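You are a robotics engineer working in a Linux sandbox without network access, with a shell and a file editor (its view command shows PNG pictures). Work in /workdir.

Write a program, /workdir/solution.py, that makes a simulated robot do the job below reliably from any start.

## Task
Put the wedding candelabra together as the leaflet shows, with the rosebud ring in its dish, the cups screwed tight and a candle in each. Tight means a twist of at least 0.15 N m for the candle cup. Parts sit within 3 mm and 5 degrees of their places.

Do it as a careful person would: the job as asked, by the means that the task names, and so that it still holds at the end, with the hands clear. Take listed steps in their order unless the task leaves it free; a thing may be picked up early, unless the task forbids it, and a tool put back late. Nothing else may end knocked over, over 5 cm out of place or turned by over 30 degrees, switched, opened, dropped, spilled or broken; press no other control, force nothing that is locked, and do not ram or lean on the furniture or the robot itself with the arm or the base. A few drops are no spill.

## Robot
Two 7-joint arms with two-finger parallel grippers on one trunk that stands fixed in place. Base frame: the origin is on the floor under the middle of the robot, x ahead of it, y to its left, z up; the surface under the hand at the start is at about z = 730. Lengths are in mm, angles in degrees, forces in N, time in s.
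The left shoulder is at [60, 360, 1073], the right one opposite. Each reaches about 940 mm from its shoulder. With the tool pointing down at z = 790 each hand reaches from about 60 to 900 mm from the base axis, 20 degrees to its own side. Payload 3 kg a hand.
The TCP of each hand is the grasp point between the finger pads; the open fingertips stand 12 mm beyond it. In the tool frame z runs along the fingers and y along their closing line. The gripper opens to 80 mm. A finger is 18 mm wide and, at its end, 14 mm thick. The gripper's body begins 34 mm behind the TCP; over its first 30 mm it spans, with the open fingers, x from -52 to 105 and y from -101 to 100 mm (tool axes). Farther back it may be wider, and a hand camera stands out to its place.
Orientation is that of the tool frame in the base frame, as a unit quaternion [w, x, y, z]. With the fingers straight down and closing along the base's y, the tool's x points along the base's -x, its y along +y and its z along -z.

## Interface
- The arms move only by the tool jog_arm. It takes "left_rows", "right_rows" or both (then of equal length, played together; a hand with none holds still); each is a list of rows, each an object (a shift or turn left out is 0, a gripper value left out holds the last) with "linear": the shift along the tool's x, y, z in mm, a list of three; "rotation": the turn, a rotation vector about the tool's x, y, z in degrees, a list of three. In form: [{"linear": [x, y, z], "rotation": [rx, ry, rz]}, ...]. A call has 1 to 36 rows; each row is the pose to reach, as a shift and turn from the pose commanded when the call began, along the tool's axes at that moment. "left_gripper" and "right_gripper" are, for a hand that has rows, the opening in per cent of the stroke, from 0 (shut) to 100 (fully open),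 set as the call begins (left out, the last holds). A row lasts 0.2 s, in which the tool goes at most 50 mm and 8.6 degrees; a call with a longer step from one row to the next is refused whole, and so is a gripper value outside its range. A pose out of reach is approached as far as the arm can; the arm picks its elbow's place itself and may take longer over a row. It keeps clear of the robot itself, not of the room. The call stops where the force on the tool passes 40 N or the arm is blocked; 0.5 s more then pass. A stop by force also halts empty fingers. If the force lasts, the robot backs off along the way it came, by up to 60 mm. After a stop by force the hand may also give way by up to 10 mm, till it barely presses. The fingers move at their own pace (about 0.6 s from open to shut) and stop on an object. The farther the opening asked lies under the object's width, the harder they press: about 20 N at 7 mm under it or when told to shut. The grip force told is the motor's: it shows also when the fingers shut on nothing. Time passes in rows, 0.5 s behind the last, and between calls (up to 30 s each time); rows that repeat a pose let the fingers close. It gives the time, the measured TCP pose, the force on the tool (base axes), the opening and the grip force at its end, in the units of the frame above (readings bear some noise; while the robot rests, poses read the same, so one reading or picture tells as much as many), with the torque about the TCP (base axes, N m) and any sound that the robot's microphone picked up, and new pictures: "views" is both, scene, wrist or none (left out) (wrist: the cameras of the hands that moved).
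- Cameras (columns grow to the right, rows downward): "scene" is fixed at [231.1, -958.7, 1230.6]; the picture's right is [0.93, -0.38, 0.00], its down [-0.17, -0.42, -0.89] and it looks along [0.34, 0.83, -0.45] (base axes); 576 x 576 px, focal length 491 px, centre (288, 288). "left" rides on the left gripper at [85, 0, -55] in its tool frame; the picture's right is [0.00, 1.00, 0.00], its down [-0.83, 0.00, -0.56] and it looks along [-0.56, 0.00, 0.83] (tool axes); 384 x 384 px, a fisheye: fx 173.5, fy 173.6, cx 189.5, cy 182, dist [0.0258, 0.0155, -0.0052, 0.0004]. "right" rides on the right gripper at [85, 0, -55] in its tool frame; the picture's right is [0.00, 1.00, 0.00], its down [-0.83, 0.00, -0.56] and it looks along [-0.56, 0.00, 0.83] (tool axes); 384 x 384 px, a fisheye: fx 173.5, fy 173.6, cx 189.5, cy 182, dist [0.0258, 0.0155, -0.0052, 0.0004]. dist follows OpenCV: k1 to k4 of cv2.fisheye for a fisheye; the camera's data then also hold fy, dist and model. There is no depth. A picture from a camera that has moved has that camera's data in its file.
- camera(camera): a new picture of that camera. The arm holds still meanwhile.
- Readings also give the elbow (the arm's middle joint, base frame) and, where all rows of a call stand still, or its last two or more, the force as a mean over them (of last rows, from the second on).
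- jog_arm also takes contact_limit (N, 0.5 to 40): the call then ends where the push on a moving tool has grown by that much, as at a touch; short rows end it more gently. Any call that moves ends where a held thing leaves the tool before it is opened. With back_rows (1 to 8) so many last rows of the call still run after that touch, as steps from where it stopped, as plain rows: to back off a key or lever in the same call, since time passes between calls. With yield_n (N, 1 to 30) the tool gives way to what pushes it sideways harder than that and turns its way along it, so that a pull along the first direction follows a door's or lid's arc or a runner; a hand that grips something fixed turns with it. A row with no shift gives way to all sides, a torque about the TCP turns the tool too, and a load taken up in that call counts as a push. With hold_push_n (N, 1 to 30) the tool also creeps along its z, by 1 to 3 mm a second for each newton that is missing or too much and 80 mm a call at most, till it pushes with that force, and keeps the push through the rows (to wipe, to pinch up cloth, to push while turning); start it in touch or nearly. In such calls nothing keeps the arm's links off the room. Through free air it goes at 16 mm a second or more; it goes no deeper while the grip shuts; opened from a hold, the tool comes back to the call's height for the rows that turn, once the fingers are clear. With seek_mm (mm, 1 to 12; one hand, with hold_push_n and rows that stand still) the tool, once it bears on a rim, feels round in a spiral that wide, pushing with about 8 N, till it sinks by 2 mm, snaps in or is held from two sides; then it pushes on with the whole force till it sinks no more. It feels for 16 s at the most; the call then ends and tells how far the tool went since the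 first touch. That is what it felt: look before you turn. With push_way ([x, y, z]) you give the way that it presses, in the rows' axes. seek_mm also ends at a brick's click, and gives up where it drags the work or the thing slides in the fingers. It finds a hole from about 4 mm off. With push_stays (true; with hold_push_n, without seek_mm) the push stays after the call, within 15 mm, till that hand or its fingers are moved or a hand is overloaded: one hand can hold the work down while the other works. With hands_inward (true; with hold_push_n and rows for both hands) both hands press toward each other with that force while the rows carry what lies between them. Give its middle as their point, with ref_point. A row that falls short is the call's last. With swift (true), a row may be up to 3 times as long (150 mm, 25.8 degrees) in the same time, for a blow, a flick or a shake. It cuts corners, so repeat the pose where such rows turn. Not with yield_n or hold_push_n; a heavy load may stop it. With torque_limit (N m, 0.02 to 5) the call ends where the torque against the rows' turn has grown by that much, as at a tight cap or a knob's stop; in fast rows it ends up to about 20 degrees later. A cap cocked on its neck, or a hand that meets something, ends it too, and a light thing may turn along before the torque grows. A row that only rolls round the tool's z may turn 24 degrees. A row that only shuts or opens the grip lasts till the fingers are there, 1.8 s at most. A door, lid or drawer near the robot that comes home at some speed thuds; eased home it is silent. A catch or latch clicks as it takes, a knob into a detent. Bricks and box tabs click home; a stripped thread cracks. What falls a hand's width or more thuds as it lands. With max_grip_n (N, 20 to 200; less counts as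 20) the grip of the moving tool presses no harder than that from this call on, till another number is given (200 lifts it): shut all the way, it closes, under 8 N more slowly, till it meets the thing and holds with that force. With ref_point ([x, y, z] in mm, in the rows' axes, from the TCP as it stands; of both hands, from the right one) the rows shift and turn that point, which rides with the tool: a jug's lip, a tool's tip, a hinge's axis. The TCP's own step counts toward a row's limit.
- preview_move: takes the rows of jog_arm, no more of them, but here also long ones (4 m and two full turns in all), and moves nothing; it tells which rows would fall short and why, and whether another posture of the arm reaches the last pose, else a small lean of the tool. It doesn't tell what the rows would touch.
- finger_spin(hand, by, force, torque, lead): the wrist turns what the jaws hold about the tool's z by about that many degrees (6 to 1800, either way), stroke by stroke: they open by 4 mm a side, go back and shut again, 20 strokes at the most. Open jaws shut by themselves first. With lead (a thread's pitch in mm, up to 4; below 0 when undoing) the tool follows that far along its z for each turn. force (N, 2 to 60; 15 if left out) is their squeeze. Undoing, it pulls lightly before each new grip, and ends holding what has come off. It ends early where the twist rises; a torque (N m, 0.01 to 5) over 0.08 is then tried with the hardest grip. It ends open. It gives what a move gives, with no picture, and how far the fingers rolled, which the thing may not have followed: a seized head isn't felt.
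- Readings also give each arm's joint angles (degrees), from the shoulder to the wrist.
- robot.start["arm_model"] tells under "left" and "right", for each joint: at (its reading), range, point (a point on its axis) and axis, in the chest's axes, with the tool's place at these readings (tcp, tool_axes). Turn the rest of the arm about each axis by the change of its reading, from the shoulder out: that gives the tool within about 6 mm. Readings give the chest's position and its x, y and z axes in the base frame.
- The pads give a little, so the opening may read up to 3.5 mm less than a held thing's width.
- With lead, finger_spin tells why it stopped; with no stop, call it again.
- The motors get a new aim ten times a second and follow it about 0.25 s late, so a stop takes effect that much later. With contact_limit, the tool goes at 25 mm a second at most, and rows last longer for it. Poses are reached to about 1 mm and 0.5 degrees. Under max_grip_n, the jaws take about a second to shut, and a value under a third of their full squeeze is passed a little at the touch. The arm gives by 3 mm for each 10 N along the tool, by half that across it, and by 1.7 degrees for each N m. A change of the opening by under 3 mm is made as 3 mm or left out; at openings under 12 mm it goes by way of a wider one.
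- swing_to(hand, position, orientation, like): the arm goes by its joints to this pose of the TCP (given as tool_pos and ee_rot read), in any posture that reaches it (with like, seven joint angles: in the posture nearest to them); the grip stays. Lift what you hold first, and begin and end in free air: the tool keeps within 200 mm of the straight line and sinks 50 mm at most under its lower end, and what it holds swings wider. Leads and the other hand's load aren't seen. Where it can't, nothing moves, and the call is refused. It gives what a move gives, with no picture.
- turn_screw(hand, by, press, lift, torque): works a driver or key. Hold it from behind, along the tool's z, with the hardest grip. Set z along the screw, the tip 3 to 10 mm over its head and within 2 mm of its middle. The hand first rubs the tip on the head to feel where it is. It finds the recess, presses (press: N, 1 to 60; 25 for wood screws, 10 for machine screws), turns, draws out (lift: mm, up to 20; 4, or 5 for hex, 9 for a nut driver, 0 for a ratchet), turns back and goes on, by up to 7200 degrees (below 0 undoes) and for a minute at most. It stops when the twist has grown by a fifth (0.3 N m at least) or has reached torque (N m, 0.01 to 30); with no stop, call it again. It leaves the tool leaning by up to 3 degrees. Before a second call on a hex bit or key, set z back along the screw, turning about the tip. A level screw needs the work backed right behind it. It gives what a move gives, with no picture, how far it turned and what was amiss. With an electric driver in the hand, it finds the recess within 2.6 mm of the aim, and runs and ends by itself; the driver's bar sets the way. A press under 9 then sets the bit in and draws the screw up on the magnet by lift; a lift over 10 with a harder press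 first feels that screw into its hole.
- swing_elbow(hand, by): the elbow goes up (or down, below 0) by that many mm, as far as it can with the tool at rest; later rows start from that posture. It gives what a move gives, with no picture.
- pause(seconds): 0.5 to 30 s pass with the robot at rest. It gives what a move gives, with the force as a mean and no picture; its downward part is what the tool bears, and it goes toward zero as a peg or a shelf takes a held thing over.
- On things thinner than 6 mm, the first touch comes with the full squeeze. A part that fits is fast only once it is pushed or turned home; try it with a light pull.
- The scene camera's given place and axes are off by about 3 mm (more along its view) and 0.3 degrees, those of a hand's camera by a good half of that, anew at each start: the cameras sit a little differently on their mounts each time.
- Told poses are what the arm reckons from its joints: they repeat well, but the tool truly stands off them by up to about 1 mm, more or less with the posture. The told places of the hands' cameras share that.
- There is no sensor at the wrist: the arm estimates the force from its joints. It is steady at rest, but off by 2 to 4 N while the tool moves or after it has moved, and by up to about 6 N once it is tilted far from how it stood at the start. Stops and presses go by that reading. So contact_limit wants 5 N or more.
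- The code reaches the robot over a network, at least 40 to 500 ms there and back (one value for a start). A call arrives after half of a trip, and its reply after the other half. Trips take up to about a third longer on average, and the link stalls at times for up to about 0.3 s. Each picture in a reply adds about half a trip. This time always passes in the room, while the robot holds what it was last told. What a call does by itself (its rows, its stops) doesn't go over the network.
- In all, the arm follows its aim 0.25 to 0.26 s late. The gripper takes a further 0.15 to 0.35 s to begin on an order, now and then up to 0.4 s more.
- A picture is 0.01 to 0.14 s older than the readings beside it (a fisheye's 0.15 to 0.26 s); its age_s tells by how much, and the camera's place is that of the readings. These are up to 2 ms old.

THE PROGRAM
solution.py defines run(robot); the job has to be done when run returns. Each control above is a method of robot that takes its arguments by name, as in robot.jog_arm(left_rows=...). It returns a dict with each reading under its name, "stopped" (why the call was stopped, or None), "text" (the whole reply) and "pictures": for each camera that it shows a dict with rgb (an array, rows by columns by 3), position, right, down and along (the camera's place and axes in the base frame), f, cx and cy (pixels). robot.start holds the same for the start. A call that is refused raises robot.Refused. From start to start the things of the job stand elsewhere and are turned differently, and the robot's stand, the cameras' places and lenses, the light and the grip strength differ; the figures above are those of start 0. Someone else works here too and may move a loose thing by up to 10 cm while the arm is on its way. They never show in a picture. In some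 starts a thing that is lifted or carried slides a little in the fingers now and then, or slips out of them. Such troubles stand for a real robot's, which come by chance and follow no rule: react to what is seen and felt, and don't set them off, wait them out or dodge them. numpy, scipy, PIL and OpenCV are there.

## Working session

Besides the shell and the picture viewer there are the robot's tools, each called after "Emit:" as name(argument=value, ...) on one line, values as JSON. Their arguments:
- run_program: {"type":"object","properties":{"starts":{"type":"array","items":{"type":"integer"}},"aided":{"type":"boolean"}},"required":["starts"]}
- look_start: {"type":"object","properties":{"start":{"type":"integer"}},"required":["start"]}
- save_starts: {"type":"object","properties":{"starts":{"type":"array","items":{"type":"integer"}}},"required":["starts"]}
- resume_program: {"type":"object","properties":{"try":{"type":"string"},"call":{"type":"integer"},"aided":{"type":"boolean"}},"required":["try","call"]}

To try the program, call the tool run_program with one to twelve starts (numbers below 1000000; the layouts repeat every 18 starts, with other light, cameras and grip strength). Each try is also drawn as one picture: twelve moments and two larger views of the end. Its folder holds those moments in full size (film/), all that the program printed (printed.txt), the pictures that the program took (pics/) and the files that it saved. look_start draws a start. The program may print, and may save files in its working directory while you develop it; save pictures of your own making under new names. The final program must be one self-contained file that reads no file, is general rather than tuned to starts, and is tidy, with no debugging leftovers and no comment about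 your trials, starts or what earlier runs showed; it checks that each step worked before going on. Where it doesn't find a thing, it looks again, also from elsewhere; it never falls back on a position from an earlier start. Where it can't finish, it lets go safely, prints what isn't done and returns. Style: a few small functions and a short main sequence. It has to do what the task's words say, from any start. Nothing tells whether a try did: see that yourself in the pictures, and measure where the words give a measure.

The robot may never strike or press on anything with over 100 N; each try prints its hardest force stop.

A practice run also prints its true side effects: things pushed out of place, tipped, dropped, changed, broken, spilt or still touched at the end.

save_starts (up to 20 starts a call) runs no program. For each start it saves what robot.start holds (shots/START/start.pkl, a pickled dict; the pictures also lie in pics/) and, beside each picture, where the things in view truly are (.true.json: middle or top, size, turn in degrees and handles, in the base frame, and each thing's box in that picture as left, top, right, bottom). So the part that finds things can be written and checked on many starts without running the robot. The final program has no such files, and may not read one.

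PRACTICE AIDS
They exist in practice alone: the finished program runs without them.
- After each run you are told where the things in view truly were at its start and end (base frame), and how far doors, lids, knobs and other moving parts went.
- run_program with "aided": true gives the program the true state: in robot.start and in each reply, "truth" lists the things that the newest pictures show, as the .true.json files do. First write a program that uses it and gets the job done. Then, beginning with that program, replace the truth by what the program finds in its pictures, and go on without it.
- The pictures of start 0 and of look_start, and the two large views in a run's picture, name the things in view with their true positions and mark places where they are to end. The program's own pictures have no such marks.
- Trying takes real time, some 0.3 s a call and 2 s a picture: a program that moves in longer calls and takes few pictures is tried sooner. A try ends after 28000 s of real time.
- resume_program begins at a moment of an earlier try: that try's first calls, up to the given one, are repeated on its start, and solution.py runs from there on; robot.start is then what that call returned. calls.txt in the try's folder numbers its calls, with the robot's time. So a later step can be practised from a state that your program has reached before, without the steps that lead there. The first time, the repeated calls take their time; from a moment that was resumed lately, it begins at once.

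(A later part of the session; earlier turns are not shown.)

```bash
cd /workdir; cat src/c_view.py src/d_arm.py
```

```text
# ---------------------------------------------------------------- pictures

class View:
    """A hand camera's picture, with its colours taken relative to the table's grey."""

    def __init__(self, picture, lens_error, tool, opening):
        self.lens, self.tool, self.opening = picture, tool, opening
        self.centre = np.array([picture["cx"], picture["cy"]]) - 0.5
        self.axes = np.array([picture["right"], picture["down"], picture["along"]])
        self.eye = picture["position"] + tool[:3, :3] @ lens_error
        rgb = picture["rgb"].astype(np.float32) + 1
        some = rgb[30:230:3, 60:330:3].reshape(-1, 3)
        tint = np.abs(np.log(some / some.mean(1, keepdims=True))).max(1)
        self.rgb = rgb / np.median(some[tint < max(0.16, np.percentile(tint, 20))], 0)
        self.chroma = np.ptp(self.rgb, axis=2)
        rows, columns = np.indices(self.chroma.shape)
        across, below = columns - picture["cx"], rows - picture["cy"]
        self.in_frame = (np.hypot(across, below) < 200) & (below < 112 - 0.0011 * across ** 2)
        self.in_frame[:3] = self.in_frame[:, :3] = self.in_frame[:, -3:] = False
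        self.open = self.in_frame & ~self.cover([carried(tool, piece) for piece in fingers(opening)])

    def bent(self, theta):
        return theta * np.polyval([*self.lens["dist"][::-1], 1], theta ** 2)

    def pixels(self, points):
        seen, lens = (points - self.eye) @ self.axes.T, self.lens
        radius = np.hypot(seen[..., 0], seen[..., 1]) + 1e-9
        scale = self.bent(np.arctan2(radius, seen[..., 2])) / radius
        return seen[..., :2] * scale[..., None] * [lens["f"], lens["fy"]] + self.centre

    def spot(self, mask, height):
        """Where the ray through the middle of a mask meets this height."""
        moments, lens, thetas = cv2.moments(mask.view(np.uint8)), self.lens, np.linspace(0, 1.5, 100)
        flat = np.array([moments["m10"], moments["m01"]]) / max(moments["m00"], 1) - self.centre
        theta = np.interp(norm(flat) / lens["f"], self.bent(thetas), thetas)
        ray = np.r_[np.sin(theta) * unit(flat), np.cos(theta)] @ self.axes
        return self.eye + ray * (height - self.eye[2]) / min(ray[2], -0.05)

    def sample(self, image, points):
        """The image's values where these points show; 0 outside the picture."""
        where = self.pixels(points)
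        return ndimage.map_coordinates(image, [where[..., 1], where[..., 0]], order=1, output=np.float32)

    def cover(self, pieces):
        """The pixels that these convex pieces cover."""
        mask = np.zeros(self.chroma.shape, np.uint8)
        for piece in pieces:
            cv2.fillConvexPoly(mask, cv2.convexHull(np.int32(16 * self.pixels(piece))), 1, shift=4)
        return mask.view(bool)

    def coloured(self, colour):
        red, green, blue = np.moveaxis(cv2.GaussianBlur(self.rgb, (0, 0), 0.7), 2, 0)
        light = (red + green + blue) / 3 + 0.1
        warmth, redness = (red - blue) / light, (red - green) / np.maximum(red - blue, 0.01)
        mask = {"brass": (warmth > 0.36) & (redness < 0.4) & (redness > 0.1) | (warmth > 0.15) & (light > 1.8),
                "wood": (warmth > 0.3) & (redness > 0.41) & (redness < 0.58),
                "wax": (warmth > 0.1) & (warmth < 0.3) & (light > 0.85),
                "flowers": (light < 0.95) & (self.chroma > 0.13 * light) & (warmth > -0.05) & (warmth < 0.5)
                & ((redness < 0.1) | (redness > 0.62))}[colour]
        return ndimage.binary_closing(mask, iterations=3 if colour == "flowers" else 1) & self.open

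    @cached_property
    def bare(self):
        """Where the picture shows nothing but a table top."""
        tone = np.log(cv2.GaussianBlur(self.rgb, (0, 0), 1.0) + 0.1)
        slope = np.hypot(cv2.Sobel(tone, -1, 1, 0), cv2.Sobel(tone, -1, 0, 1)).max(2) / 8
        plain = ndimage.binary_opening((slope < 0.028) & self.open)
        labels, count = ndimage.label(plain & (np.ptp(tone, axis=2) < 0.16))
        grey_top = labels == 1 + np.argmax(np.bincount(labels.ravel(), minlength=count + 2)[1:])
        blue_top = plain & (tone[..., 2] - tone[..., 0] > 0.3)
        return ndimage.binary_dilation(grey_top | blue_top, iterations=2)


def outline(view, pieces):
    """Points along the silhouette of convex pieces, about a pixel apart, and their outward normals."""
    along = unit(pieces[0].mean(0) - view.eye)
    across = unit(np.cross(along, view.axes[1] + 0.1))
    basis = view.lens["f"] * np.array([across, np.cross(along, across)]).T
    points, normals, walls = [], [], []
    for piece in pieces:
        rays = piece - view.eye
        flat = rays @ basis / np.maximum(rays @ along, 1)[:, None]
        ring = cv2.convexHull(np.float32(flat), returnPoints=False)[:, 0]
        ring = np.r_[ring, ring[0]]
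        corners, sides = rays[ring[:-1]], np.diff(rays[ring], axis=0)
        walls.append(unit(np.cross(sides, corners)))
        lengths = np.r_[0, np.cumsum(norm(np.diff(flat[ring], axis=0), axis=1))]
        at = np.interp(np.arange(0.5, lengths[-1], 1.2), lengths, np.arange(len(lengths)))
        points.append(corners[at.astype(int)] + (at % 1)[:, None] * sides[at.astype(int)])
        normals.append(walls[-1][at.astype(int)])
    points, normals = np.vstack(points), np.vstack(normals)
    outermost = np.all([((points + 0.3 * normals) @ wall.T).max(1) > 0 for wall in walls], axis=0)
    return points[outermost] + view.eye, normals[outermost]


def edges(view, image, points, normals, reach):
    """For each outline point: how many pixels farther out the image drops, whether that drop is clear,
    and whether the picture can't tell, because the point is hidden or lies before another thing."""
    steps = np.arange(-reach - 2, reach + 2.1, 0.5)
    pixel = norm(points - view.eye, axis=1) / view.lens["f"]
    profiles = view.sample(image, points[:, None] + (pixel[:, None] * steps)[..., None] * normals[:, None])
    drops = -ndimage.gaussian_filter1d(profiles, 1.0, order=1, mode="nearest")
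    rows = np.arange(len(points))
    best = 4 + np.argmax((drops * np.exp(-0.5 * (steps / reach) ** 2))[:, 4:-4], 1)
    before, peak, after = (drops[rows, best + k] for k in (-1, 0, 1))
    offsets = steps[best] + 0.5 * np.clip((before - after) / np.minimum(2 * (before - 2 * peak + after), -1e-6), -1, 1)
    inside, outside = profiles[rows, best - 4], profiles[rows, best + 4]
    shown = view.sample(view.open if image is view.chroma else view.in_frame, points) > 0.9
    clear = shown & (inside - outside > 0.07) & (outside < 0.5 * inside)
    return offsets, pixel, clear, ~shown | ~clear & (outside > 0.12)


def match(views, pieces, frame, doubt, images=None, reaches=(6, 4, 3, 2, 2)):
    """Moves the pieces till their outline lies on the pictures' edges; gives that motion and a score up to 1.

    doubt tells how far they may be off: three shifts and three turns, in the axes of frame."""
    local, moved, doubt = [carried(inv(frame), piece) for piece in pieces], frame, np.array(doubt, float)
    total = np.zeros(7)
    for reach in reaches:
        found = []
        for view, image in zip(views, images or [view.chroma for view in views]):
            points, normals = outline(view, [carried(moved, piece) for piece in local])
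            offsets, pixel, clear, hidden = edges(view, image, points, normals, reach)
            slopes = np.c_[normals @ moved[:3, :3], np.radians(np.cross(points - moved[:3, 3], normals)) @ moved[:3, :3]]
            found.append((np.c_[slopes * doubt / pixel[:, None], np.full(len(pixel), 0.3)], offsets, clear, hidden))
        slopes, offsets, clear, hidden = map(np.concatenate, zip(*found))
        step = np.zeros(7)
        for spread in (0.5, 0.3, 0.2, 0.2):
            weights = clear / (1 + ((offsets - slopes @ step) / (spread * reach)) ** 2)
            step = np.linalg.solve(slopes.T @ (slopes * weights[:, None]) + np.eye(7), slopes.T @ (weights * offsets) - total)
        total[:6] += step[:6]
        moved = moved @ shift(step[:3] * doubt[:3]) @ turn(step[3:6] * doubt[3:])
    hits = clear & (np.abs(offsets - slopes[:, :6] @ step[:6]) < 1.0)
    return moved @ inv(frame), hits.sum() / (len(hits) - 0.6 * hidden.sum() + 1)


def lens_error(views):
    """How far the camera sits from its told place, from where the dark finger pads show."""
    shifts = []
    for view in views:
        dark = np.maximum(0, 0.8 - view.rgb.mean(2))
        pieces = [carried(view.tool, pad) for pad in pads(view.opening)]
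        motion, _ = match([view], pieces, view.tool, (2, 2, 2, 0, 0, 0), [dark], (4, 3, 2, 2))
        shifts.append((inv(view.tool) @ motion @ view.tool)[:3, 3])
    return -np.median(shifts, 0)


def refined(thing, views, doubt=(8, 8, 0.3, 0, 0, 15)):
    motion, score = match(views, thing.pieces(), shift(thing.middle()), doubt)
    return Thing(thing.kind, motion @ thing.pose, score)


def guesses(view, blob, kinds):
    """The things lying on the table that would look most like this blob."""
    _, _, wide, high = cv2.boundingRect(blob.view(np.uint8))
    size = np.hypot(wide, high) * norm(view.spot(blob, TABLE + 15) - view.eye) / view.lens["f"]
    found = []
    for kind in kinds:
        if not 0.5 < size / norm(SPANS[kind]) < 1.5:
            continue
        for rest in RESTS[kind]:
            yaws = range(0, 180, 10) if kind in ("bar", "rack") else [0] if abs(rest[2, 2]) > 0.5 else range(0, 360, 30)
            options = []
            for yaw in yaws:
                thing = Thing(kind, shift(TABLE * Z) @ turn(yaw * Z) @ rest)
                place = view.spot(blob, thing.middle()[2])
                thing.pose = shift(place - thing.middle()) @ thing.pose
                thing.pose = shift(place - view.spot(view.cover(thing.pieces()) & view.open, place[2])) @ thing.pose
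                cover = view.cover(thing.pieces()) & view.open
                thing.score = np.count_nonzero(cover & blob) / np.count_nonzero(cover | blob)
                options.append(thing)
            found += sorted(options, key=lambda t: -t.score)[:3]
    return sorted([t for t in found if t.score > 0.4], key=lambda t: -t.score)[:6]


def witnesses(views, point):
    """The views that show a point best."""
    showing = [view for view in views if view.sample(view.open, point[None])[0] > 0.9]
    return sorted(showing, key=lambda view: norm(view.eye - point))[:4]


def blobs(views, kinds, reach=260.0):
    """The patches that have the colour of one of these kinds and lie on the grey table, the nearest first."""
    found = []
    for view, colour in itertools.product(views, COLOURS):
        suspects = [kind for kind in COLOURS[colour] if kind in kinds]
        if not suspects:
            continue
        labels, _ = ndimage.label(view.coloured(colour), np.ones((3, 3)))
        bluish = view.rgb[..., 2] > 1.3 * view.rgb[..., 0]
        for label in np.flatnonzero(np.bincount(labels.ravel())[1:] > 30) + 1:
            blob = ndimage.binary_fill_holes(labels == label)
            spot = view.spot(blob, TABLE + 15)
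            around = ndimage.binary_dilation(blob, iterations=6) & ~blob
            if norm((spot - view.eye)[:2]) < reach and bluish[around].mean() < 0.1:
                found.append((norm(spot - view.eye), view, blob, suspects))
    return [entry[1:] for entry in sorted(found, key=lambda entry: entry[0])]


def detect(views, kinds, known):
    """Things of these kinds that lie on the table and aren't known yet, the surest first."""
    found = []
    for view, blob, suspects in blobs(views, kinds):
        settled = known + [t for t in found if t.score > 0.8]
        rest = blob & ~ndimage.binary_dilation(view.cover([p for t in settled for p in t.pieces()]), iterations=3)
        if np.count_nonzero(rest) < max(30, 0.08 * np.count_nonzero(blob)):
            continue
        fits = [refined(t, witnesses(views, t.middle()) or [view]) for t in guesses(view, rest, suspects)]
        found += sorted(fits, key=lambda t: t.score)[-1:]
    return sorted([t for t in found if t.score > (0.65 if t.kind == "rack" else 0.55)], key=lambda t: -t.score)


def share(thing, view, mask):
    """Which share of the thing's place in the picture the mask covers."""
    place = view.cover(thing.pieces()) & view.open
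    return np.count_nonzero(mask & place) / (np.count_nonzero(place) + 1)

# ---------------------------------------------------------------- the arms

class Arm:
    """One arm: its last readings, its kinematics and its moves."""

    def __init__(self, robot, side):
        self.robot, self.side, self.sign = robot, side, 1 if side == "left" else -1
        model, chest = robot.start["arm_model"][side], np.array(robot.start["chest position"])
        self.zero, self.limits = np.array(model["at"]), np.array(model["range"])
        self.pivots, self.axes = model["point"] + chest, unit(np.array(model["axis"]))
        self.tool = shift(model["tcp"] + chest)
        self.tool[:3, :3] = Rotation.from_matrix(np.transpose(model["tool_axes"])).as_matrix()
        self.home = shift(330, self.sign * 590, 1060) @ down()
        self.lens_error, self.postures, self.failed = np.zeros(3), {}, []
        self.note(robot.start)

    def note(self, reply):
        self.pose = shift(reply[f"{self.side}_tool_pos"])
        self.pose[:3, :3] = Rotation.from_quat(np.roll(reply[f"{self.side}_ee_rot"], -1)).as_matrix()
        self.joints = np.array(reply[f"{self.side}_joint angles"])
        self.width = reply[f"{self.side}_grip_width"]
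        self.stopped, self.text = reply.get("stopped"), reply.get("text", "")
        return reply

    def forward(self, joints):
        """The tool's pose, and each joint's place and axis."""
        spins = Rotation.from_rotvec(self.axes * (joints - self.zero)[:, None], degrees=True).as_matrix()
        link, pivots, axes = np.eye(4), [], []
        for spin, pivot, axis in zip(spins, self.pivots, self.axes):
            pivots.append(carried(link, pivot))
            axes.append(link[:3, :3] @ axis)
            link[:3, :3] = link[:3, :3] @ spin
            link[:3, 3] = pivots[-1] - link[:3, :3] @ pivot
        return link @ self.tool, np.array(pivots), np.array(axes)

    def wound(self, pose, wrist):
        """The tool's yaw, counted the way that gives about this angle of the last joint."""
        _, _, z, w = Rotation.from_matrix((pose @ down())[:3, :3]).as_quat()
        near = bearing(pose[:3, 3] - self.pivots[0]) + self.sign * wrist
        return near + wrapped(2 * np.degrees(np.arctan2(z, w)) - near)

    def posture(self, pose, spare=(20, 5, 30, 9, 30, 15, 18)):
        """Joint angles that reach the pose with so much to spare to their limits, or None."""
        key = tuple(np.round(pose, 2).ravel())
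        if key not in self.postures:
            self.postures[key] = self.solve(pose)
        joints = self.postures[key]
        fits = joints is not None and np.all(np.abs(joints - self.limits.mean(1)) < np.ptp(self.limits, axis=1) / 2 - spare)
        return joints if fits else None

    def reaches(self, pose):
        return self.posture(pose, (5, 2, 5, 3, 5, 3, -20)) is not None

    def solve(self, pose):
        if norm(carried(pose, WRIST) - self.pivots[0]) > 800:
            return None
        azimuth = bearing(pose[:3, 3] - self.pivots[0])
        joints = np.array([-self.sign * azimuth, 30, 0, 110, 0, 40,
                           self.sign * (self.wound(pose, -45) - azimuth)])
        middle, half = self.limits.mean(1), np.ptp(self.limits, axis=1) / 2
        for step in range(26):
            tool, pivots, axes = self.forward(joints)
            error = np.r_[(pose - tool)[:3, 3] / 200, np.radians(rotation_of(pose @ inv(tool)))]
            slope = np.r_[np.cross(axes, tool[:3, 3] - pivots).T / 200, axes.T]
            ease = -0.1 * ((joints - middle) / half) ** 5 * (step < 20)
            change = ease + slope.T @ np.linalg.solve(slope @ slope.T + 1e-3 * np.eye(6), error - slope @ ease)
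            joints = joints + np.degrees(change) * min(1, 0.4 / np.abs(change).max())
        return joints if norm(error) < 0.004 else None

    def forearm(self, joints):
        """Points on the skin of the forearm and the wrist."""
        _, pivots, _ = self.forward(joints)
        return (np.linspace(pivots[3], pivots[5], 12)[:, None] + 58 * BALL).reshape(-1, 3)

    def coded(self, pose, wrist):
        """The pose as (x, y, z, yaw, tilt), with the yaw that the last joint reaches at about this angle."""
        yaw = self.wound(pose, wrist)
        return np.r_[pose[:3, 3], yaw, rotation_of(inv(down(yaw)) @ pose)]

    def rows(self, poses):
        steps = [inv(self.pose) @ pose for pose in poses]
        return {f"{self.side}_rows": [{"linear": s[:3, 3].tolist(), "rotation": rotation_of(s).tolist()} for s in steps]}

    def can_follow(self, poses):
        reply = self.robot.preview_move(**self.rows(poses[::-(len(poses) // 36 + 1)][::-1]))
        return "fall short" not in reply["text"]

    def jog(self, poses, opening=None, **options):
        """Runs through the poses and tells whether nothing stopped the hand."""
        if opening is not None:
            options[f"{self.side}_gripper"] = min(100.0, opening / 0.8)
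        for first in range(0, len(poses), 36):
            self.note(self.robot.jog_arm(**self.rows(poses[first:first + 36]), **options))
            if self.stopped or not self.is_at(poses[:first + 36][-1], 8):
                return False
        return True

    def move(self, goal, step=20.0, **options):
        """Goes straight to a goal nearby."""
        return self.jog(between(self.coded(self.pose, self.joints[6]), self.coded(goal, self.joints[6]), step), **options)

    def is_at(self, goal, tolerance):
        error = inv(self.pose) @ goal
        return norm(error[:3, 3]) < tolerance and norm(rotation_of(error)) < tolerance

    def wrist_for(self, pose):
        joints = self.posture(pose)
        return np.inf if joints is None else joints[6]

    def is_twisted(self):
        """Whether the arm has drifted far from its easiest posture."""
        joints = self.posture(self.pose)
        return joints is None or np.abs(joints - self.joints)[:5].max() > 35

    def swing(self, goal):
        """Goes to a goal in free air by the joints, ending in the easiest posture."""
        joints = self.posture(goal)
        try:
            self.note(self.robot.swing_to(
                hand=self.side, position=goal[:3, 3].tolist(), like=list(self.joints if joints is None else joints),
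                orientation=np.roll(Rotation.from_matrix(goal[:3, :3]).as_quat(), 1).tolist()))
        except self.robot.Refused:
            return False
        return self.is_at(goal, 8)

    def grip(self, opening):
        self.jog([self.pose], opening)
        return self.width

    def look(self):
        picture = self.robot.camera(camera=self.side)["pictures"][self.side]
        return View(picture, self.lens_error, self.pose, self.width)
```

```bash
cd /workdir; cat src/e_table.py src/f_plan.py
```

```text
# ---------------------------------------------------------------- the table

CELL, CORNER, GRID = 2.5, np.array([340.0, -850.0]), (336, 640)
MARGINS = (2, 6, 12, 20)
SHOULDER = np.array([60.0, 360.0])


def widened(heights, by):
    return cv2.dilate(heights, cv2.getStructuringElement(cv2.MORPH_ELLIPSE, (2 * round(by / CELL) + 1,) * 2))


def stamped(pieces):
    """How high these pieces stand over each cell of the grid."""
    heights = np.zeros(GRID, np.float32)
    for piece in sorted(pieces, key=lambda p: p[:, 2].max()):
        corners = np.int32(16 * (piece[:, :2] - CORNER) / CELL)[:, ::-1].copy()
        cv2.fillConvexPoly(heights, cv2.convexHull(corners), piece[:, 2].max(), shift=4)
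    return heights


def carved(views):
    """How high anything may stand over each cell: up to where some picture sees past it to a table top."""
    level = np.moveaxis(np.indices(GRID)[:, ::2, ::2], 0, 2) * CELL + CORNER
    spots, hidden = np.insert(level, 2, TABLE, axis=2), np.ones(level.shape[:2], bool)
    while hidden.any() and spots[..., 2].max() < TABLE + 280:
        hidden[hidden] = np.all([view.sample(view.bare, spots[hidden]) < 0.5 for view in views], axis=0)
        spots[hidden, 2] += 10
    return np.float32(spots[..., 2] * (spots[..., 2] > TABLE + 10)).repeat(2, 0).repeat(2, 1)


class Skyline:
    """Tells how far points stay from all that stands on the table."""

    def __init__(self, heights):
        self.layers = [np.pad(widened(heights, margin), 1) + margin for margin in MARGINS]

    def room(self, points):
        cells = tuple(np.int32(np.clip((points[:, :2] - CORNER) / CELL + 1.5, 0, np.add(GRID, 1))).T)
        room = 0
        for margin, layer in zip(MARGINS, self.layers):
            if np.any(points[:, 2] < np.maximum(layer[cells], TABLE + 1)):
                break
            room = margin
        return room


@dataclass
class Table:
    """What is known of the loose parts, of the candelabra and of whatever else stands about."""
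    loose: list
    mounted: list
    others: np.ndarray

    def things(self, kind=None):
        return [thing for thing in self.loose + self.mounted if kind in (None, thing.kind)]

    def pieces(self):
        return [piece for thing in self.things() for piece in thing.pieces()]

    def without(self, thing):
        return Table([other for other in self.loose if other is not thing],
                     [other for other in self.mounted if other is not thing], self.others)

    def skyline(self, seat=None):
        """With a seat, the column that a part goes over on its way there is left out."""
        pieces = [p for p in self.pieces() if seat is None or norm(p[:, :2] - seat[:2, 3], axis=1).max() > 19]
        return Skyline(np.maximum(self.others, stamped(pieces)))

    def free_spot(self):
        """A place in the open that both arms reach, well away from the parts that are fetched last."""
        late = stamped([piece for kind in ("pan", "cup", "rack") for t in self.things(kind) for piece in t.pieces()])
        taken = np.maximum(self.others, stamped(self.pieces()))
        room = np.minimum(*[ndimage.distance_transform_edt(heights == 0) * CELL / wanted
                            for heights, wanted in ((late, 165), (taken, 105))])
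        spots = np.array(list(itertools.product(range(410, 661, 15), range(-300, 301, 15))))
        spots = spots[norm(np.abs(spots) - SHOULDER, axis=1) > 425]
        merit = np.minimum(room[tuple(np.int32((spots - CORNER) / CELL).T)], 1) - norm(spots - [410, -50], axis=1) / 1600
        return shift(spots[np.argmax(merit)], TABLE)

    def map_others(self, views):
        heights = np.where(widened(stamped(self.pieces()), 22) > 0, np.float32(0), carved(views))
        self.others = np.minimum(heights, self.others) if self.others.any() else heights

    def review(self, views):
        """Forgets the loose things that these views show to have moved, and adds those that are new."""
        for thing in [thing for thing in self.loose if not self.in_rack(thing)]:
            near = [view for view in witnesses(views, thing.middle()) if angle(view.eye - thing.middle(), Z) < 55]
            if near:
                fit = refined(thing, near)
                if fit.score > 0.6 and np.abs(np.vstack(fit.pieces()) - np.vstack(thing.pieces())).max() > 7:
                    self.loose[self.loose.index(thing)] = fit
                elif fit.score < 0.6 and share(thing, near[0], near[0].bare) > 0.35:
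                    self.loose.remove(thing)
                if thing.kind == "rack" and thing not in self.loose:
                    self.loose = [other for other in self.loose if not self.in_rack(other)]
        self.add(views, [kind for kind in SHAPES if kind != "candle"])
        if self.things("rack") and not any(map(self.in_rack, self.loose)):
            self.add_candles(views)
        self.add(views, ["candle"])

    def follow_mounted(self, view):
        """Moves the candelabra to where this view shows it, and gives that motion."""
        base, pieces = self.mounted[0].pose, [piece for thing in self.mounted for piece in thing.pieces()]
        motion, score = match([view], pieces, base, (4, 4, 0, 0, 0, 3 * bool(self.things("bar")[0] in self.mounted if self.things("bar") else 0)))
        self.last_score = score
        if score < 0.4:
            raise Mishap("the candelabra isn't where it was")
        for thing in self.mounted:
            thing.pose = motion @ thing.pose
        return motion

    def shows(self, view, part):
        return True

    def lacks(self, kind):
        return len(self.things(kind)) < COUNTS[kind]

    def add(self, views, kinds):
        for thing in detect(views, [kind for kind in kinds if self.lacks(kind)], self.things()):
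            gaps = [norm(thing.middle() - other.middle()) / (SPANS[thing.kind][1] + SPANS[other.kind][1])
                    for other in self.things()]
            if self.lacks(thing.kind) and min(gaps, default=1) > 0.4:
                self.loose.append(thing)

    def add_candles(self, views):
        for hole in (-65, 0, 65):
            candle = Thing("candle", self.things("rack")[0].pose @ shift(hole, 0, 8))
            shares = [share(candle, view, view.coloured("wax")) for view in witnesses(views, candle.middle())]
            if self.lacks("candle") and (not shares or np.mean(shares) > 0.4):
                self.loose.append(candle)

    @staticmethod
    def in_rack(thing):
        return thing.kind == "candle" and thing.pose[2, 2] > 0.9

# ---------------------------------------------------------------- choosing grips and ways

ROUND = range(0, 360, 15)
SIDEWAYS = (90, 75, 62, -90, -75, -60, -45)


@dataclass
class Hold:
    """A way to hold a part; the hand's angles count in the part's own frame."""
    kind: str
    height: float        # of the TCP over the part's base
    widths: tuple        # the least and the most that the grip reads on it
    loose: float         # the opening on the way in
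    pitches: tuple
    yaws: tuple = ROUND
    rolls: tuple = (0,)
    squeeze: float = 0   # the opening asked to hold it


HOLDS = [
    Hold("foot", 104, (8, 13.5), 34, (0, 15, 30)),
    Hold("dish", 19, (66, 75), 54, (42, 50), squeeze=80),
    Hold("ring", 32.5, (13.3, 20), 0, (42,), squeeze=40),
    Hold("sleeve", 52, (23.5, 28), 44, (0, 15, 30, 62, -45)),
    Hold("bar", 17, (23.5, 27), 44, (0, 12, 25), yaws=(0, 30, -30, 180, 150, -150)),
    Hold("pan", 6, (46.5, 51), 64, (0, 15, 30, 45)),
    Hold("cup", 25, (26.5, 30), 44, (0, 20, 135, -135) + SIDEWAYS),
    Hold("cup", 18, (34, 38), 52, (90,), rolls=(90, -90)),
    Hold("candle", 87, (18, 22), 38, (0, 15, 30) + SIDEWAYS),
]


@dataclass
class Plan:
    cost: float
    thing: Thing = None
    arm: Arm = None
    hold: Hold = None
    grip: np.ndarray = None   # the tool's pose in the part's frame
    goal: np.ndarray = None   # the part's pose at the end


def grips(thing):
    """The holds and tool poses, in the part's frame, that come from above, close level and spare the table."""
    for hold in HOLDS:
        for yaw, pitch, roll in itertools.product(hold.yaws, hold.pitches, hold.rolls) if hold.kind == thing.kind else ():
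            pose = thing.pose @ shift(hold.height * Z) @ down(yaw, pitch) @ turn(roll * Z)
            if abs(pose[2, 1]) < 0.05 and pose[2, 2] < -0.6:
                lowest = carried(pose, np.vstack(fingers(hold.loose)))[:, 2].min()
                yield hold, inv(thing.pose) @ raised(pose, max(0, TABLE + 2.2 - lowest))


def effort(arm, pose, opening, skyline):
    """How awkward this pose is for the arm: infinite where it is out of reach or touches something."""
    if pose[2, 2] > 0.1 or abs(pose[2, 1]) > 0.1 or norm(carried(pose, WRIST)[:2] - SHOULDER * [1, -arm.sign]) < 280:
        return np.inf
    rooms = [skyline.room(carried(pose, points)) for points in (np.vstack(fingers(opening)), HAND)]
    joints = arm.posture(pose) if rooms[0] and rooms[1] > 2 else None
    if joints is None:
        return np.inf
    rooms.append(skyline.room(arm.forearm(joints)))
    if rooms[2] < 6:
        return np.inf
    strain = np.sum(((joints - arm.limits.mean(1)) / np.ptp(arm.limits, axis=1) * 2) ** 6)
    strain += 0.03 * max(0, 60 - joints[3]) + 0.01 * angle(pose[:3, 2], -Z)
    failures = sum(norm((pose - other)[:2, 3]) < 20 and np.abs(pose - other)[:3, :3].max() < 0.4 for other in arm.failed)
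    return np.sum([40, 200, 200] / np.array(rooms)) - 22 + 10 * strain + 30 * failures


def best_plan(table, arms, things, goals):
    """The easiest way to bring one of these things to one of the goals, which are (pose, cost) pairs."""
    best = Plan(np.inf)
    for thing in things:
        here, there = table.without(thing).skyline(), table.without(thing).skyline(goals[0][0])
        picks = [Plan(effort(arm, thing.pose @ grip, hold.loose, here), thing, arm, hold, grip)
                 for hold, grip in grips(thing) for arm in arms]
        efforts = {}
        for pick in sorted(picks, key=lambda plan: plan.cost):
            for goal, extra in goals if pick.cost < best.cost else ():
                key = (pick.arm, *np.round(goal @ pick.grip, 1).ravel())
                if key not in efforts:
                    efforts[key] = effort(pick.arm, goal @ pick.grip, pick.hold.loose, there)
                if pick.cost + efforts[key] + extra < best.cost:
                    best = replace(pick, cost=pick.cost + efforts[key] + extra, goal=goal)
    return best


def turned(kind, seat):
    """The poses in which a part fits its seat."""
    return [(seat @ turn(yaw * Z), 0) for yaw in ((0, 180) if kind == "bar" else ROUND)]


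def plan_aside(table, arms, thing, seat):
    """The easiest way to lay the thing down in the open, so that it can go to its seat from there."""
    others = table.without(thing)
    spot, goals = others.free_spot(), []
    for rest, yaw in itertools.product(RESTS[thing.kind][:2], range(0, 360, 45)):
        staged = Thing(thing.kind, spot @ turn(yaw * Z) @ rest)
        goals.append((staged.pose, 40 + best_plan(others, arms, [staged], turned(thing.kind, seat)).cost))
    return best_plan(table, arms, [thing], goals)


def plan_for(table, arms, things, seat):
    """The easiest way to the seat for one of these things or, failing that, to a better place on the table."""
    plans = [best_plan(table, arms, things, turned(things[0].kind, seat))]
    if plans[0].cost > 60:
        plans += [plan_aside(table, arms, thing, seat) for thing in things]
    return min(plans, key=lambda plan: plan.cost)


def seat_of(kind, offset, base):
    return base @ shift(offset, 0, SEATS[kind])


def cup_trouble(table, arms, base):
    """How hard it is to bring the loose cups to a candelabra whose bar lies along the x axis of base."""
    top = [Thing(kind, seat_of(kind, offset, base)) for kind, offset in STEPS if kind in ("bar", "pan")]
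    built = Table([t for t in table.loose if t.kind != "bar"], table.mounted + top, table.others)
    return sum(min(plan_for(built, arms, [cup], seat_of("cup", 0, base)).cost, 500) for cup in built.things("cup"))


def plan_drag(table, arms, pan):
    """An arm and two poses between which one fingertip, set into the pan, draws it into the open."""
    skyline, options = table.without(pan).skyline(), []
    for arm, yaw, pitch, side in itertools.product(arms, ROUND, (0, 32, 40), (-47, 47)):
        start = shift(pan.pose[:3, 3] + 20 * Z) @ down(yaw, pitch) @ shift(side * Y)
        cost = effort(arm, start, 80, skyline)
        for heading in (135, 180, -135) if cost < np.inf else ():
            pulls = [shift(length * turn(heading * Z)[:3, 0]) for length in (50, 100)]
            room = min(skyline.room(carried(pull, pan.pieces()[0] + 2 * Z)) for pull in pulls)
            pulled = max(effort(arm, pull @ start, 80, skyline) for pull in pulls)
            options.append((cost + pulled + (200 / room if room else np.inf), arm, start, pulls[-1] @ start))
    return min(options, key=lambda option: option[0], default=(np.inf,))


def routes(arm, goal, skyline, body):
    """The ways to the goal on which the body clears everything, as lists of legs; of each kind the lowest."""
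    joints = arm.posture(goal)
    ends = np.array([arm.coded(arm.pose, arm.joints[6]), arm.coded(goal, arm.joints[6] if joints is None else joints[6])])
    heights = np.arange(ends[:, 2].min(), 1170, 25)
    kinds = list(itertools.product((False, True), (1e4, 720, 600)))
    for margin, height, (upright, limit) in itertools.product((20, 6, 2), heights, kinds):
        if (upright, limit) not in kinds:
            continue
        tops, inner = ends.copy(), ends.copy()
        inner[:, 0], inner[:, 2] = np.minimum(ends[:, 0], limit), np.maximum(ends[:, 2], height)
        inner[:, 4:] *= not upright
        tops[:, 2] = np.minimum(inner[:, 2], np.where(ends[:, 0] > limit, ends[:, 2] + 120, np.inf))
        stops = [ends[0], tops[0], inner[0], inner[1], tops[1], ends[1]]
        legs = [between(a, b) if norm(a - b) > 0.01 else [] for a, b in zip(stops, stops[1:])]
        level = sum(legs[1:4], [])
        if (all(skyline.room(carried(pose, body)) >= margin for pose in level)
                and all(arm.reaches(pose) for pose in legs[0][-1:] + level[::-3])):
            kinds.remove((upright, limit))
            yield [leg for leg in legs if leg]
```

```bash
cd /workdir; cat src/g_job.py; cat dev/log.py
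```

```text
# ---------------------------------------------------------------- the work

class Job:
    def __init__(self, robot):
        self.robot, self.arms = robot, [Arm(robot, side) for side in ("left", "right")]
        self.table = Table([], [], np.zeros(GRID, np.float32))
        self.held = None

    @property
    def base(self):
        """The foot's pose; once the bar is on, its x axis runs along the bar."""
        return self.table.mounted[0].pose

    # moving

    def body(self, arm, opening):
        load = SHAPES[self.held.thing.kind] if self.held and self.held.arm is arm else []
        return np.vstack([HAND, *fingers(opening), *(carried(inv(self.held.grip), piece) for piece in load)])

    def travel(self, arm, goal, opening=None):
        for legs in routes(arm, goal, self.table.skyline(), self.body(arm, max(arm.width, opening or 0))):
            if not legs or arm.can_follow(sum(legs, [])):
                if not all(arm.jog(leg, opening) for leg in legs):
                    raise Mishap(f"the {arm.side} hand didn't get there: {arm.stopped}")
                return
        arm.failed.append(goal)
        raise Mishap(f"the {arm.side} hand has no clear way")

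    def park(self, arm):
        if not arm.is_at(arm.home, 10):
            self.travel(arm, arm.home)
        if arm.is_twisted():
            arm.swing(arm.home)

    def ready(self, arm):
        """Gets the other arm out of the way, and this one into an easy posture."""
        for each in self.arms:
            if each is not arm or each.is_twisted():
                self.park(each)

    # looking

    def survey(self, sway=0.0):
        """Looks over the whole table with both hands."""
        views = []
        for arm in self.arms:
            self.park(self.arms[arm is self.arms[0]])
            self.park(arm)
            lanes, seen = (320, 90) if arm.sign > 0 else (-520, -320, -100), []
            for x, yaw, pitch, ys in ((400, 0, 20, lanes), (600, 0, 10, lanes[::-1]), (790, -160, 20, lanes)):
                for y in ys:
                    poses = [shift(x - abs(sway) * (x > 400), y + sway, z) @ down(yaw * arm.sign, pitch) @ shift(-CAMERA)
                             for z in (1050, 1120)]
                    for pose in [p for p in poses if effort(arm, p, 80, self.table.skyline()) < 20][:1]:
                        self.travel(arm, pose, 80)
                        seen.append(arm.look())
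            arm.lens_error = arm.lens_error + lens_error(seen)
            views += [View(view.lens, arm.lens_error, view.tool, view.opening) for view in seen]
        self.table.review(views)
        self.table.map_others(views)

    def overlook(self, arm, tool):
        """A view of the candelabra from above, past what the hand holds, with the hand turned much like this tool."""
        yaw, pitch = arm.coded(tool, 0)[[3, 5]]
        aside = 180 if self.held and self.held.hold.squeeze else 85
        skyline, body = self.table.skyline(), self.body(arm, arm.width)
        for swerve, height in itertools.product(sorted(wrapped(np.array(ROUND)), key=abs), (215, 255, 345)):
            pose = raised(shift(self.base[:3, 3]), height) @ turn((yaw + swerve) * Z) @ shift(aside * X)
            pose = pose @ down(0, pitch if self.held and 0 < pitch < 55 else 0)
            if skyline.room(carried(pose, body)) > 12 and effort(arm, pose, arm.width, skyline) < 12:
                self.travel(arm, pose)
                view = arm.look()
                if self.held:
                    view.open &= ~ndimage.binary_dilation(view.cover(self.held_part().pieces()), iterations=4)
                return view
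        raise Mishap("the candelabra can't be looked at")

    def held_part(self):
        return Thing(self.held.thing.kind, self.held.arm.pose @ inv(self.held.grip))

    def sight_base(self, arm, tool):
        """Finds where the candelabra stands now; gives the view and how the candelabra has moved."""
        view = self.overlook(arm, tool)
        motion = self.table.follow_mounted(view)
        return view, motion

    def sight_held(self):
        """Finds how the part sits in the fingers now."""
        plan = self.held
        view, part = plan.arm.look(), self.held_part()
        motion, score = match([view], part.pieces(), plan.arm.pose, (1.5, 0.4, 1.5, 0.3, 2, 0.3), reaches=(8, 5, 3, 2, 2))
        return score

    def approach(self, arm, thing, grip, opening):
        """Comes down over a thing, looking on the way; ends just above the grip."""
        self.ready(arm)
        views = []
        for height in [h for h in (140, 100) if arm.posture(raised(thing.pose @ grip, h)) is not None][:1] + [48]:
            self.travel(arm, raised(thing.pose @ grip, height), opening)
            views.append(arm.look())
            self.table.review(views[-1:])
            if thing not in self.table.loose:
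                raise Mishap(f"the {thing.kind} isn't where it was")
        anchor = self.table.things("rack")[0] if self.table.in_rack(thing) else thing
        motion, _ = match(views, anchor.pieces(), shift(anchor.middle()), (3, 3, 0.5, 0, 0, 4))
        arm.move(raised(motion @ thing.pose @ grip, 45))
        return Thing(thing.kind, motion @ thing.pose)

    # handling

    def take(self, plan):
        arm, hold = plan.arm, plan.hold
        thing = self.approach(arm, plan.thing, plan.grip, hold.loose)
        if not arm.move(thing.pose @ plan.grip, step=6, contact_limit=9):
            arm.move(raised(arm.pose, 50))
            raise Mishap(f"the hand met something on its way to the {thing.kind}")
        if not hold.widths[0] < arm.grip(hold.squeeze) < hold.widths[1]:
            width = arm.width
            arm.grip(hold.loose)
            arm.move(raised(arm.pose, 50))
            raise Mishap(f"the grip on the {thing.kind} reads {width} mm")
        offset = (thing.pose @ plan.grip - arm.pose)[:3, 3] @ arm.pose[:3, 1]
        plan.grip = inv(shift(-offset * arm.pose[:3, 1]) @ thing.pose) @ arm.pose
        self.table.loose.remove(plan.thing)
        self.held = plan
        if not arm.move(raised(arm.pose, 35), step=9):
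            raise Mishap(f"the {thing.kind} didn't come up: {arm.stopped}")
        self.sight_held()

    def let_go(self, rise):
        arm, hold, self.held = self.held.arm, self.held.hold, None
        arm.grip(hold.loose)
        arm.move(raised(arm.pose, rise))

    def set_down(self):
        """Puts the held part on the table, at its goal."""
        plan = self.held
        self.travel(plan.arm, raised(plan.goal @ plan.grip, 25))
        plan.arm.move(raised(plan.goal @ plan.grip, -5), step=5, contact_limit=7)
        thing = self.held_part()
        thing.pose = shift(thing.pose[:2, 3] - plan.goal[:2, 3], 0) @ plan.goal
        self.table.loose.append(thing)
        self.let_go(50)
        return thing

    def drag(self, pan):
        cost, *way = plan_drag(self.table, self.arms, pan)
        if cost == np.inf:
            raise Mishap("no hand reaches the pan")
        arm, start, end = way
        seen = self.approach(arm, pan, inv(pan.pose) @ start, 80)
        arm.move(raised(seen.pose @ inv(pan.pose) @ start, -8), step=5, contact_limit=6)
        arm.move(raised(arm.pose, 1.5))
        arm.move(end @ inv(start) @ arm.pose, step=6)
        arm.move(raised(arm.pose, 50))
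        pan.pose = end @ inv(start) @ shift(10 * unit((start - end)[:3, 3])) @ pan.pose

    def fetch(self, kind, offset):
        """Takes a part of this kind in a grip that suits its seat, laying it down once on the way if need be."""
        for _ in range(4):
            things, seat = [t for t in self.table.loose if t.kind == kind], seat_of(kind, offset, self.base)
            if not things:
                raise Mishap(f"no {kind} is to be seen")
            plan = plan_for(self.table, self.arms, things, seat)
            if plan.cost == np.inf and kind == "pan":
                self.drag(things[0])
                continue
            if plan.cost == np.inf:
                break
            self.take(plan)
            if norm((plan.goal - seat)[:3, 3]) < 1:
                return plan
            self.set_down()
        raise Mishap(f"no hand can bring the {kind} to its place")

    def lower(self, arm, place, always_feel):
        """Lowers the part to its place; where it comes down on a rim instead, feels round for the hole."""
        for attempt in range(4):
            arm.move(raised(place if attempt == 0 else arm.pose, -5 + (place - arm.pose)[2, 3] * (attempt > 0)), step=5, contact_limit=7)
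            high = (arm.pose - place)[2, 3]
            if high < (0.7 if always_feel else 2.2):
                return high > -4.5
            arm.jog([arm.pose] * 4, hold_push_n=8, seek_mm=5, push_way=(-arm.pose[2, :3]).tolist())
        return False

    def drop_ring(self, arm, place):
        """Lowers the ring to just over the dish, with the column between the fingers, and lets it slip off them."""
        for nudge in (0, 1.3, -1.3, 2.6, -2.6):
            goal = raised(place, 10) @ shift(nudge * Y)
            arm.move(raised(goal, (arm.pose - goal)[2, 3] + 3))
            arm.move(goal, step=5, contact_limit=7)
            if (arm.pose - goal)[2, 3] < 8:
                arm.grip(10)
                self.held.hold = replace(self.held.hold, loose=20)
                return True
        return False

    def mount(self, kind, offset):
        plan = self.fetch(kind, offset)
        arm = plan.arm
        _, motion = self.sight_base(arm, plan.goal @ plan.grip)
        plan.goal = motion @ plan.goal
        over = TABLE + (163 if kind == "candle" else 133) - plan.goal[2, 3]
        self.travel(arm, raised(plan.goal @ plan.grip, over))
        self.sight_held()
        place = plan.goal @ plan.grip
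        arm.move(raised(place, over))
        arm.move(raised(place, over - 6))
        if not (self.drop_ring(arm, place) if kind == "ring" else self.lower(arm, place, kind == "cup")):
            arm.move(raised(arm.pose, over + (place - arm.pose)[2, 3]))
            raise Mishap(f"the {kind} didn't go onto its seat")
        part = Thing(kind, plan.goal)
        self.let_go(max(50, over + 10))
        self.table.mounted.append(part)
        view, _ = self.sight_base(arm, place)
        if not self.table.shows(view, part):
            self.table.mounted.remove(part)
            raise Mishap(f"the {kind} isn't on its seat")

    def from_above(self, pose, height, opening):
        """The arm and the tool pose that are best for gripping straight down on a part of the candelabra."""
        skyline = self.table.skyline(pose)
        options = [(arm, pose @ shift(height * Z) @ down(yaw)) for arm in self.arms for yaw in ROUND]
        return min(options, key=lambda option: effort(*option, opening, skyline) + abs(option[0].wrist_for(option[1]) + 45) / 30
                   + 3 * option[0].is_at(option[0].home, 10))

    def stand_foot(self):
        """Stands the foot where there is room to build on it."""
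        if not self.table.things("foot"):
            raise Mishap("no foot is to be seen")
        foot, = self.table.things("foot")
        spot = self.table.without(foot).free_spot()
        plan = best_plan(self.table, self.arms, [foot], turned("foot", spot))
        if apart(foot.pose, spot) > 25 and plan.cost < np.inf:
            self.take(plan)
            foot = self.set_down()
        self.table.loose.remove(foot)
        self.table.mounted.append(foot)

    def feel_square(self):
        """Finds how the column's square is turned, from its width in three directions."""
        arm, tool = self.from_above(self.base, 104, 34)
        self.ready(arm)
        _, motion = self.sight_base(arm, tool)
        self.travel(arm, raised(motion @ tool, 40), 34)
        yaws, widths = [], []
        for roll in (-30, 0, 30):
            arm.move(raised(motion @ tool, 35 * (not yaws)) @ turn(roll * Z))
            arm.move(motion @ tool @ turn(roll * Z), step=6, contact_limit=9)
            widths.append(arm.grip(0))
            yaws.append(bearing(arm.pose[:3, 1]))
            arm.grip(24)
        arm.move(raised(arm.pose, 45))
        turns = np.arange(0, 90, 0.25)
        slant = np.radians(np.array(yaws) - turns[:, None])
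        misfit = widths - 9 * (np.abs(np.cos(slant)) + np.abs(np.sin(slant)))
        best = np.argmin(misfit.std(1))
        if misfit[best].std() > 0.15 or abs(misfit[best].mean()) > 0.6:
            raise Mishap(f"the column's square reads {widths} mm")
        ways = [shift(self.base[:3, 3]) @ turn((turns[best] + quarter) * Z) for quarter in (0, 90)]
        self.table.mounted[0].pose = min(ways, key=lambda base: cup_trouble(self.table, self.arms, base))

    def mount_bar(self):
        self.feel_square()
        self.mount("bar", 0)

    def tighten(self):
        """Screws down the cup that was set on last."""
        cup = self.table.mounted[-1]
        arm, tool = self.from_above(cup.pose, 27, 44)
        self.ready(arm)
        _, motion = self.sight_base(arm, tool)
        tool, rolled = motion @ tool, 0
        self.travel(arm, raised(tool, 40), 44)
        for _ in range(6):
            arm.move(raised(tool, -rolled / 360), step=6, contact_limit=9)
            reply = arm.note(self.robot.finger_spin(hand=arm.side, by=400, lead=1.0, torque=0.25))
            rolled += abs(reply.get("fingers rolled", 0))
            if "twist" in (arm.stopped or ""):
                break
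        tight = "twist" in (arm.stopped or "")
        arm.grip(44)
        arm.move(raised(arm.pose, 45))
        if not tight:
            raise Mishap("the cup doesn't get tight")
        cup.pose = raised(cup.pose, -3.5)

    # setbacks and the end

    def empty_hands(self):
        """Lays down what a hand still holds."""
        plan = self.held
        if plan and not plan.hold.widths[0] - 1 < plan.arm.grip(plan.hold.squeeze) < plan.hold.widths[1] + 1:
            self.held = None
        elif plan:
            skyline, spot = self.table.skyline(), self.table.free_spot()
            goals = [spot @ turn(yaw * Z) @ shift(-plan.thing.pose[:2, 3], -TABLE) @ plan.thing.pose for yaw in ROUND]
            plan.goal = min(goals, key=lambda goal: effort(plan.arm, goal @ plan.grip, plan.hold.loose, skyline))
            self.set_down()

    def persist(self, step, *arguments):
        """Does a step, taking stock after each setback; tells whether it worked."""
        for attempt in range(7):
            try:
                if attempt:
                    self.empty_hands()
                    if any(self.table.lacks(kind) for kind in SHAPES):
                        self.survey(sway=(0, 60, -60)[attempt % 3])
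                step(*arguments)
                return True
            except Mishap as mishap:
                print(f"Setback: {mishap}.")
        return False

    def withdraw(self):
        for action in (self.empty_hands, lambda: self.park(self.arms[0]), lambda: self.park(self.arms[1])):
            try:
                action()
            except Mishap as mishap:
                print(f"Setback: {mishap}.")


def run(robot):
    job = Job(robot)
    steps = [("look over the table", job.survey), ("stand the foot", job.stand_foot)]
    for kind, offset in STEPS:
        steps.append((f"set on the {kind}", job.mount_bar if kind == "bar" else partial(job.mount, kind, offset)))
        if kind == "cup":
            steps.append(("screw the cup tight", job.tighten))
    while steps and job.persist(steps[0][1]):
        steps.pop(0)
    job.withdraw()
    print("Not done: " + ", ".join(name for name, _ in steps) + "." if steps else "The candelabra is put together.")

# ================================================================ development logging
import pickle, time, traceback, sys
np.set_printoptions(precision=1, suppress=True, linewidth=200)
LOG = dict(views=[], calls=[]); JOB = []; OUT = open('log.txt', 'w')
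def say(*a): print('[%d %.0f]' % (len(LOG['calls']), LOG.get('t', 0)), *a, file=OUT, flush=True)
class Spy:
    def __init__(s, r): s.r = r; s.start = r.start; s.Refused = r.Refused
    def __getattr__(s, name):
        def call(**k):
            rep = getattr(s.r, name)(**k); LOG['t'] = rep.get('time_s', LOG.get('t', 0)); LOG['truth'] = rep.get('truth') or LOG.get('truth')
            keep = {a: b for a, b in rep.items() if a not in ('pictures',)}
            keep['pictures'] = {c: {**p, 'rgb': cv2.imencode('.png', p['rgb'])[1]} for c, p in (rep.get('pictures') or {}).items()}
            LOG['calls'].append((name, k, keep))
            if name == 'preview_move':
                if 'short' in rep['text']: say('    PREVIEW', rep['text'][:200])
            elif name != 'camera':
                h = k.get('hand') or ('left' if 'left_rows' in k else 'right')
                extra = [l for l in rep['text'].split('\n') if not l.startswith(('left', 'right', 'chest', 'time_s', 'stops so'))]
                if extra or 'contact_limit' in k: say('   ', name, h, [a for a in k if a in ('contact_limit', 'seek_mm')], rep[h + '_tool_pos'], 'F', rep[h + '_wrist_force'], 'w', rep[h + '_grip_width'], [e[:110] for e in extra])
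            return rep
        return call
def hook(cls, name, before=None, after=None):
    f = getattr(cls, name)
    def g(*a, **k):
        b = before(*a, **k) if before else None
        r = f(*a, **k)
        if after: after(r, b, *a, **k)
        return r
    setattr(cls, name, g)
NAMES = {'foot': 'candelabra foot', 'dish': 'flower dish', 'ring': 'rosebud ring', 'sleeve': 'column sleeve', 'bar': 'candelabra arm bar', 'pan': 'drip pan', 'cup': 'candle cup', 'candle': 'taper candle', 'rack': 'candle rack'}
def versus(t):
    c = carried(t.pose, (55 if t.kind == 'candle' else 59.5 if t.kind == 'foot' else MIDDLES[t.kind][2]) * Z)
    T = [u for u in LOG.get('truth') or [] if u['name'] == NAMES[t.kind]]
    if not T: return ''
    u = min(T, key=lambda u: norm(c - u['centre'])); return 'ERR %s %s tilt %s yaw %s' % (t.kind, c - u['centre'], u['tilt'], u['yaw'])
def state(job): return dict(loose=[(t.kind, t.pose) for t in job.table.loose], mounted=[(t.kind, t.pose) for t in job.table.mounted], held=job.held and (job.held.thing.kind, job.held.grip))
def looked(view, b, arm):
    LOG['views'].append(dict(call=len(LOG['calls']) - 1, tag=sys._getframe(2).f_code.co_name, side=arm.side, tool=arm.pose, width=arm.width, lens=arm.lens_error, **state(JOB[0])))
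hook(Arm, 'look', after=looked)
hook(Arm, 'swing', after=lambda r, b, arm, goal: say('swing', arm.side, r, b, arm.joints), before=lambda arm, goal: arm.joints)
hook(Job, '__init__', after=lambda r, b, job, robot: JOB.append(job))
hook(Job, 'survey', after=lambda r, b, job, **k: say('survey', [a.lens_error for a in job.arms], 'lacks', [k for k in SHAPES if job.table.lacks(k)], [(t.kind, t.middle().round()) for t in job.table.loose if t.score and t.score < .68]))
hook(Job, 'take', before=lambda job, p: say('TAKE', p.thing.kind, p.arm.side, p.thing.middle(), 'cost %.0f' % p.cost, 'pick', p.arm.coded(p.thing.pose @ p.grip, 0)[[3, 5]], 'place', p.arm.coded(p.goal @ p.grip, 0)[[0, 1, 2, 3, 5]]),
     after=lambda r, b, job, p: say('  took', p.arm.width, p.arm.joints.round()))
hook(Job, 'approach', after=lambda r, b, job, arm, thing, *a: say('  seen', r.middle() - thing.middle(), versus(r)))
hook(Job, 'sight_held', before=lambda job: job.held_part(), after=lambda r, b, job: say('  held %.2f' % r, versus(b), 'w', job.held.arm.width, job.held.arm.joints.round()))
hook(Table, 'follow_mounted', before=lambda t, v: t.mounted[0].pose, after=lambda r, b, t, v: say('  base %.2f' % t.last_score, (t.mounted[0].pose - b)[:3, 3], 'yaw %.1f' % bearing(t.mounted[0].pose[:3, 0]), versus(t.mounted[0]), versus(t.mounted[-1])))
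hook(Job, 'lower', after=lambda r, b, job, arm, place, *a: say('  LOWERED', job.held.thing.kind, r, (arm.pose - place)[:3, 3]))
hook(Job, 'drop_ring', after=lambda r, b, job, arm, place, *a: say('  LOWERED ring', r, (arm.pose - place)[:3, 3]))
hook(Mishap, '__init__', before=lambda e, *a: say('MISHAP', *a))
_run = run
def run(robot):
    LOG['start'] = {k: v for k, v in robot.start.items() if k != 'pictures'}
    try: _run(Spy(robot))
    except Exception: say(traceback.format_exc()); print(traceback.format_exc()[-600:])
    finally:
        say('END', 'cpu %.0f' % time.process_time()); LOG['others'] = JOB[0].table.others; pickle.dump(LOG, open('log.pkl', 'wb'))
```

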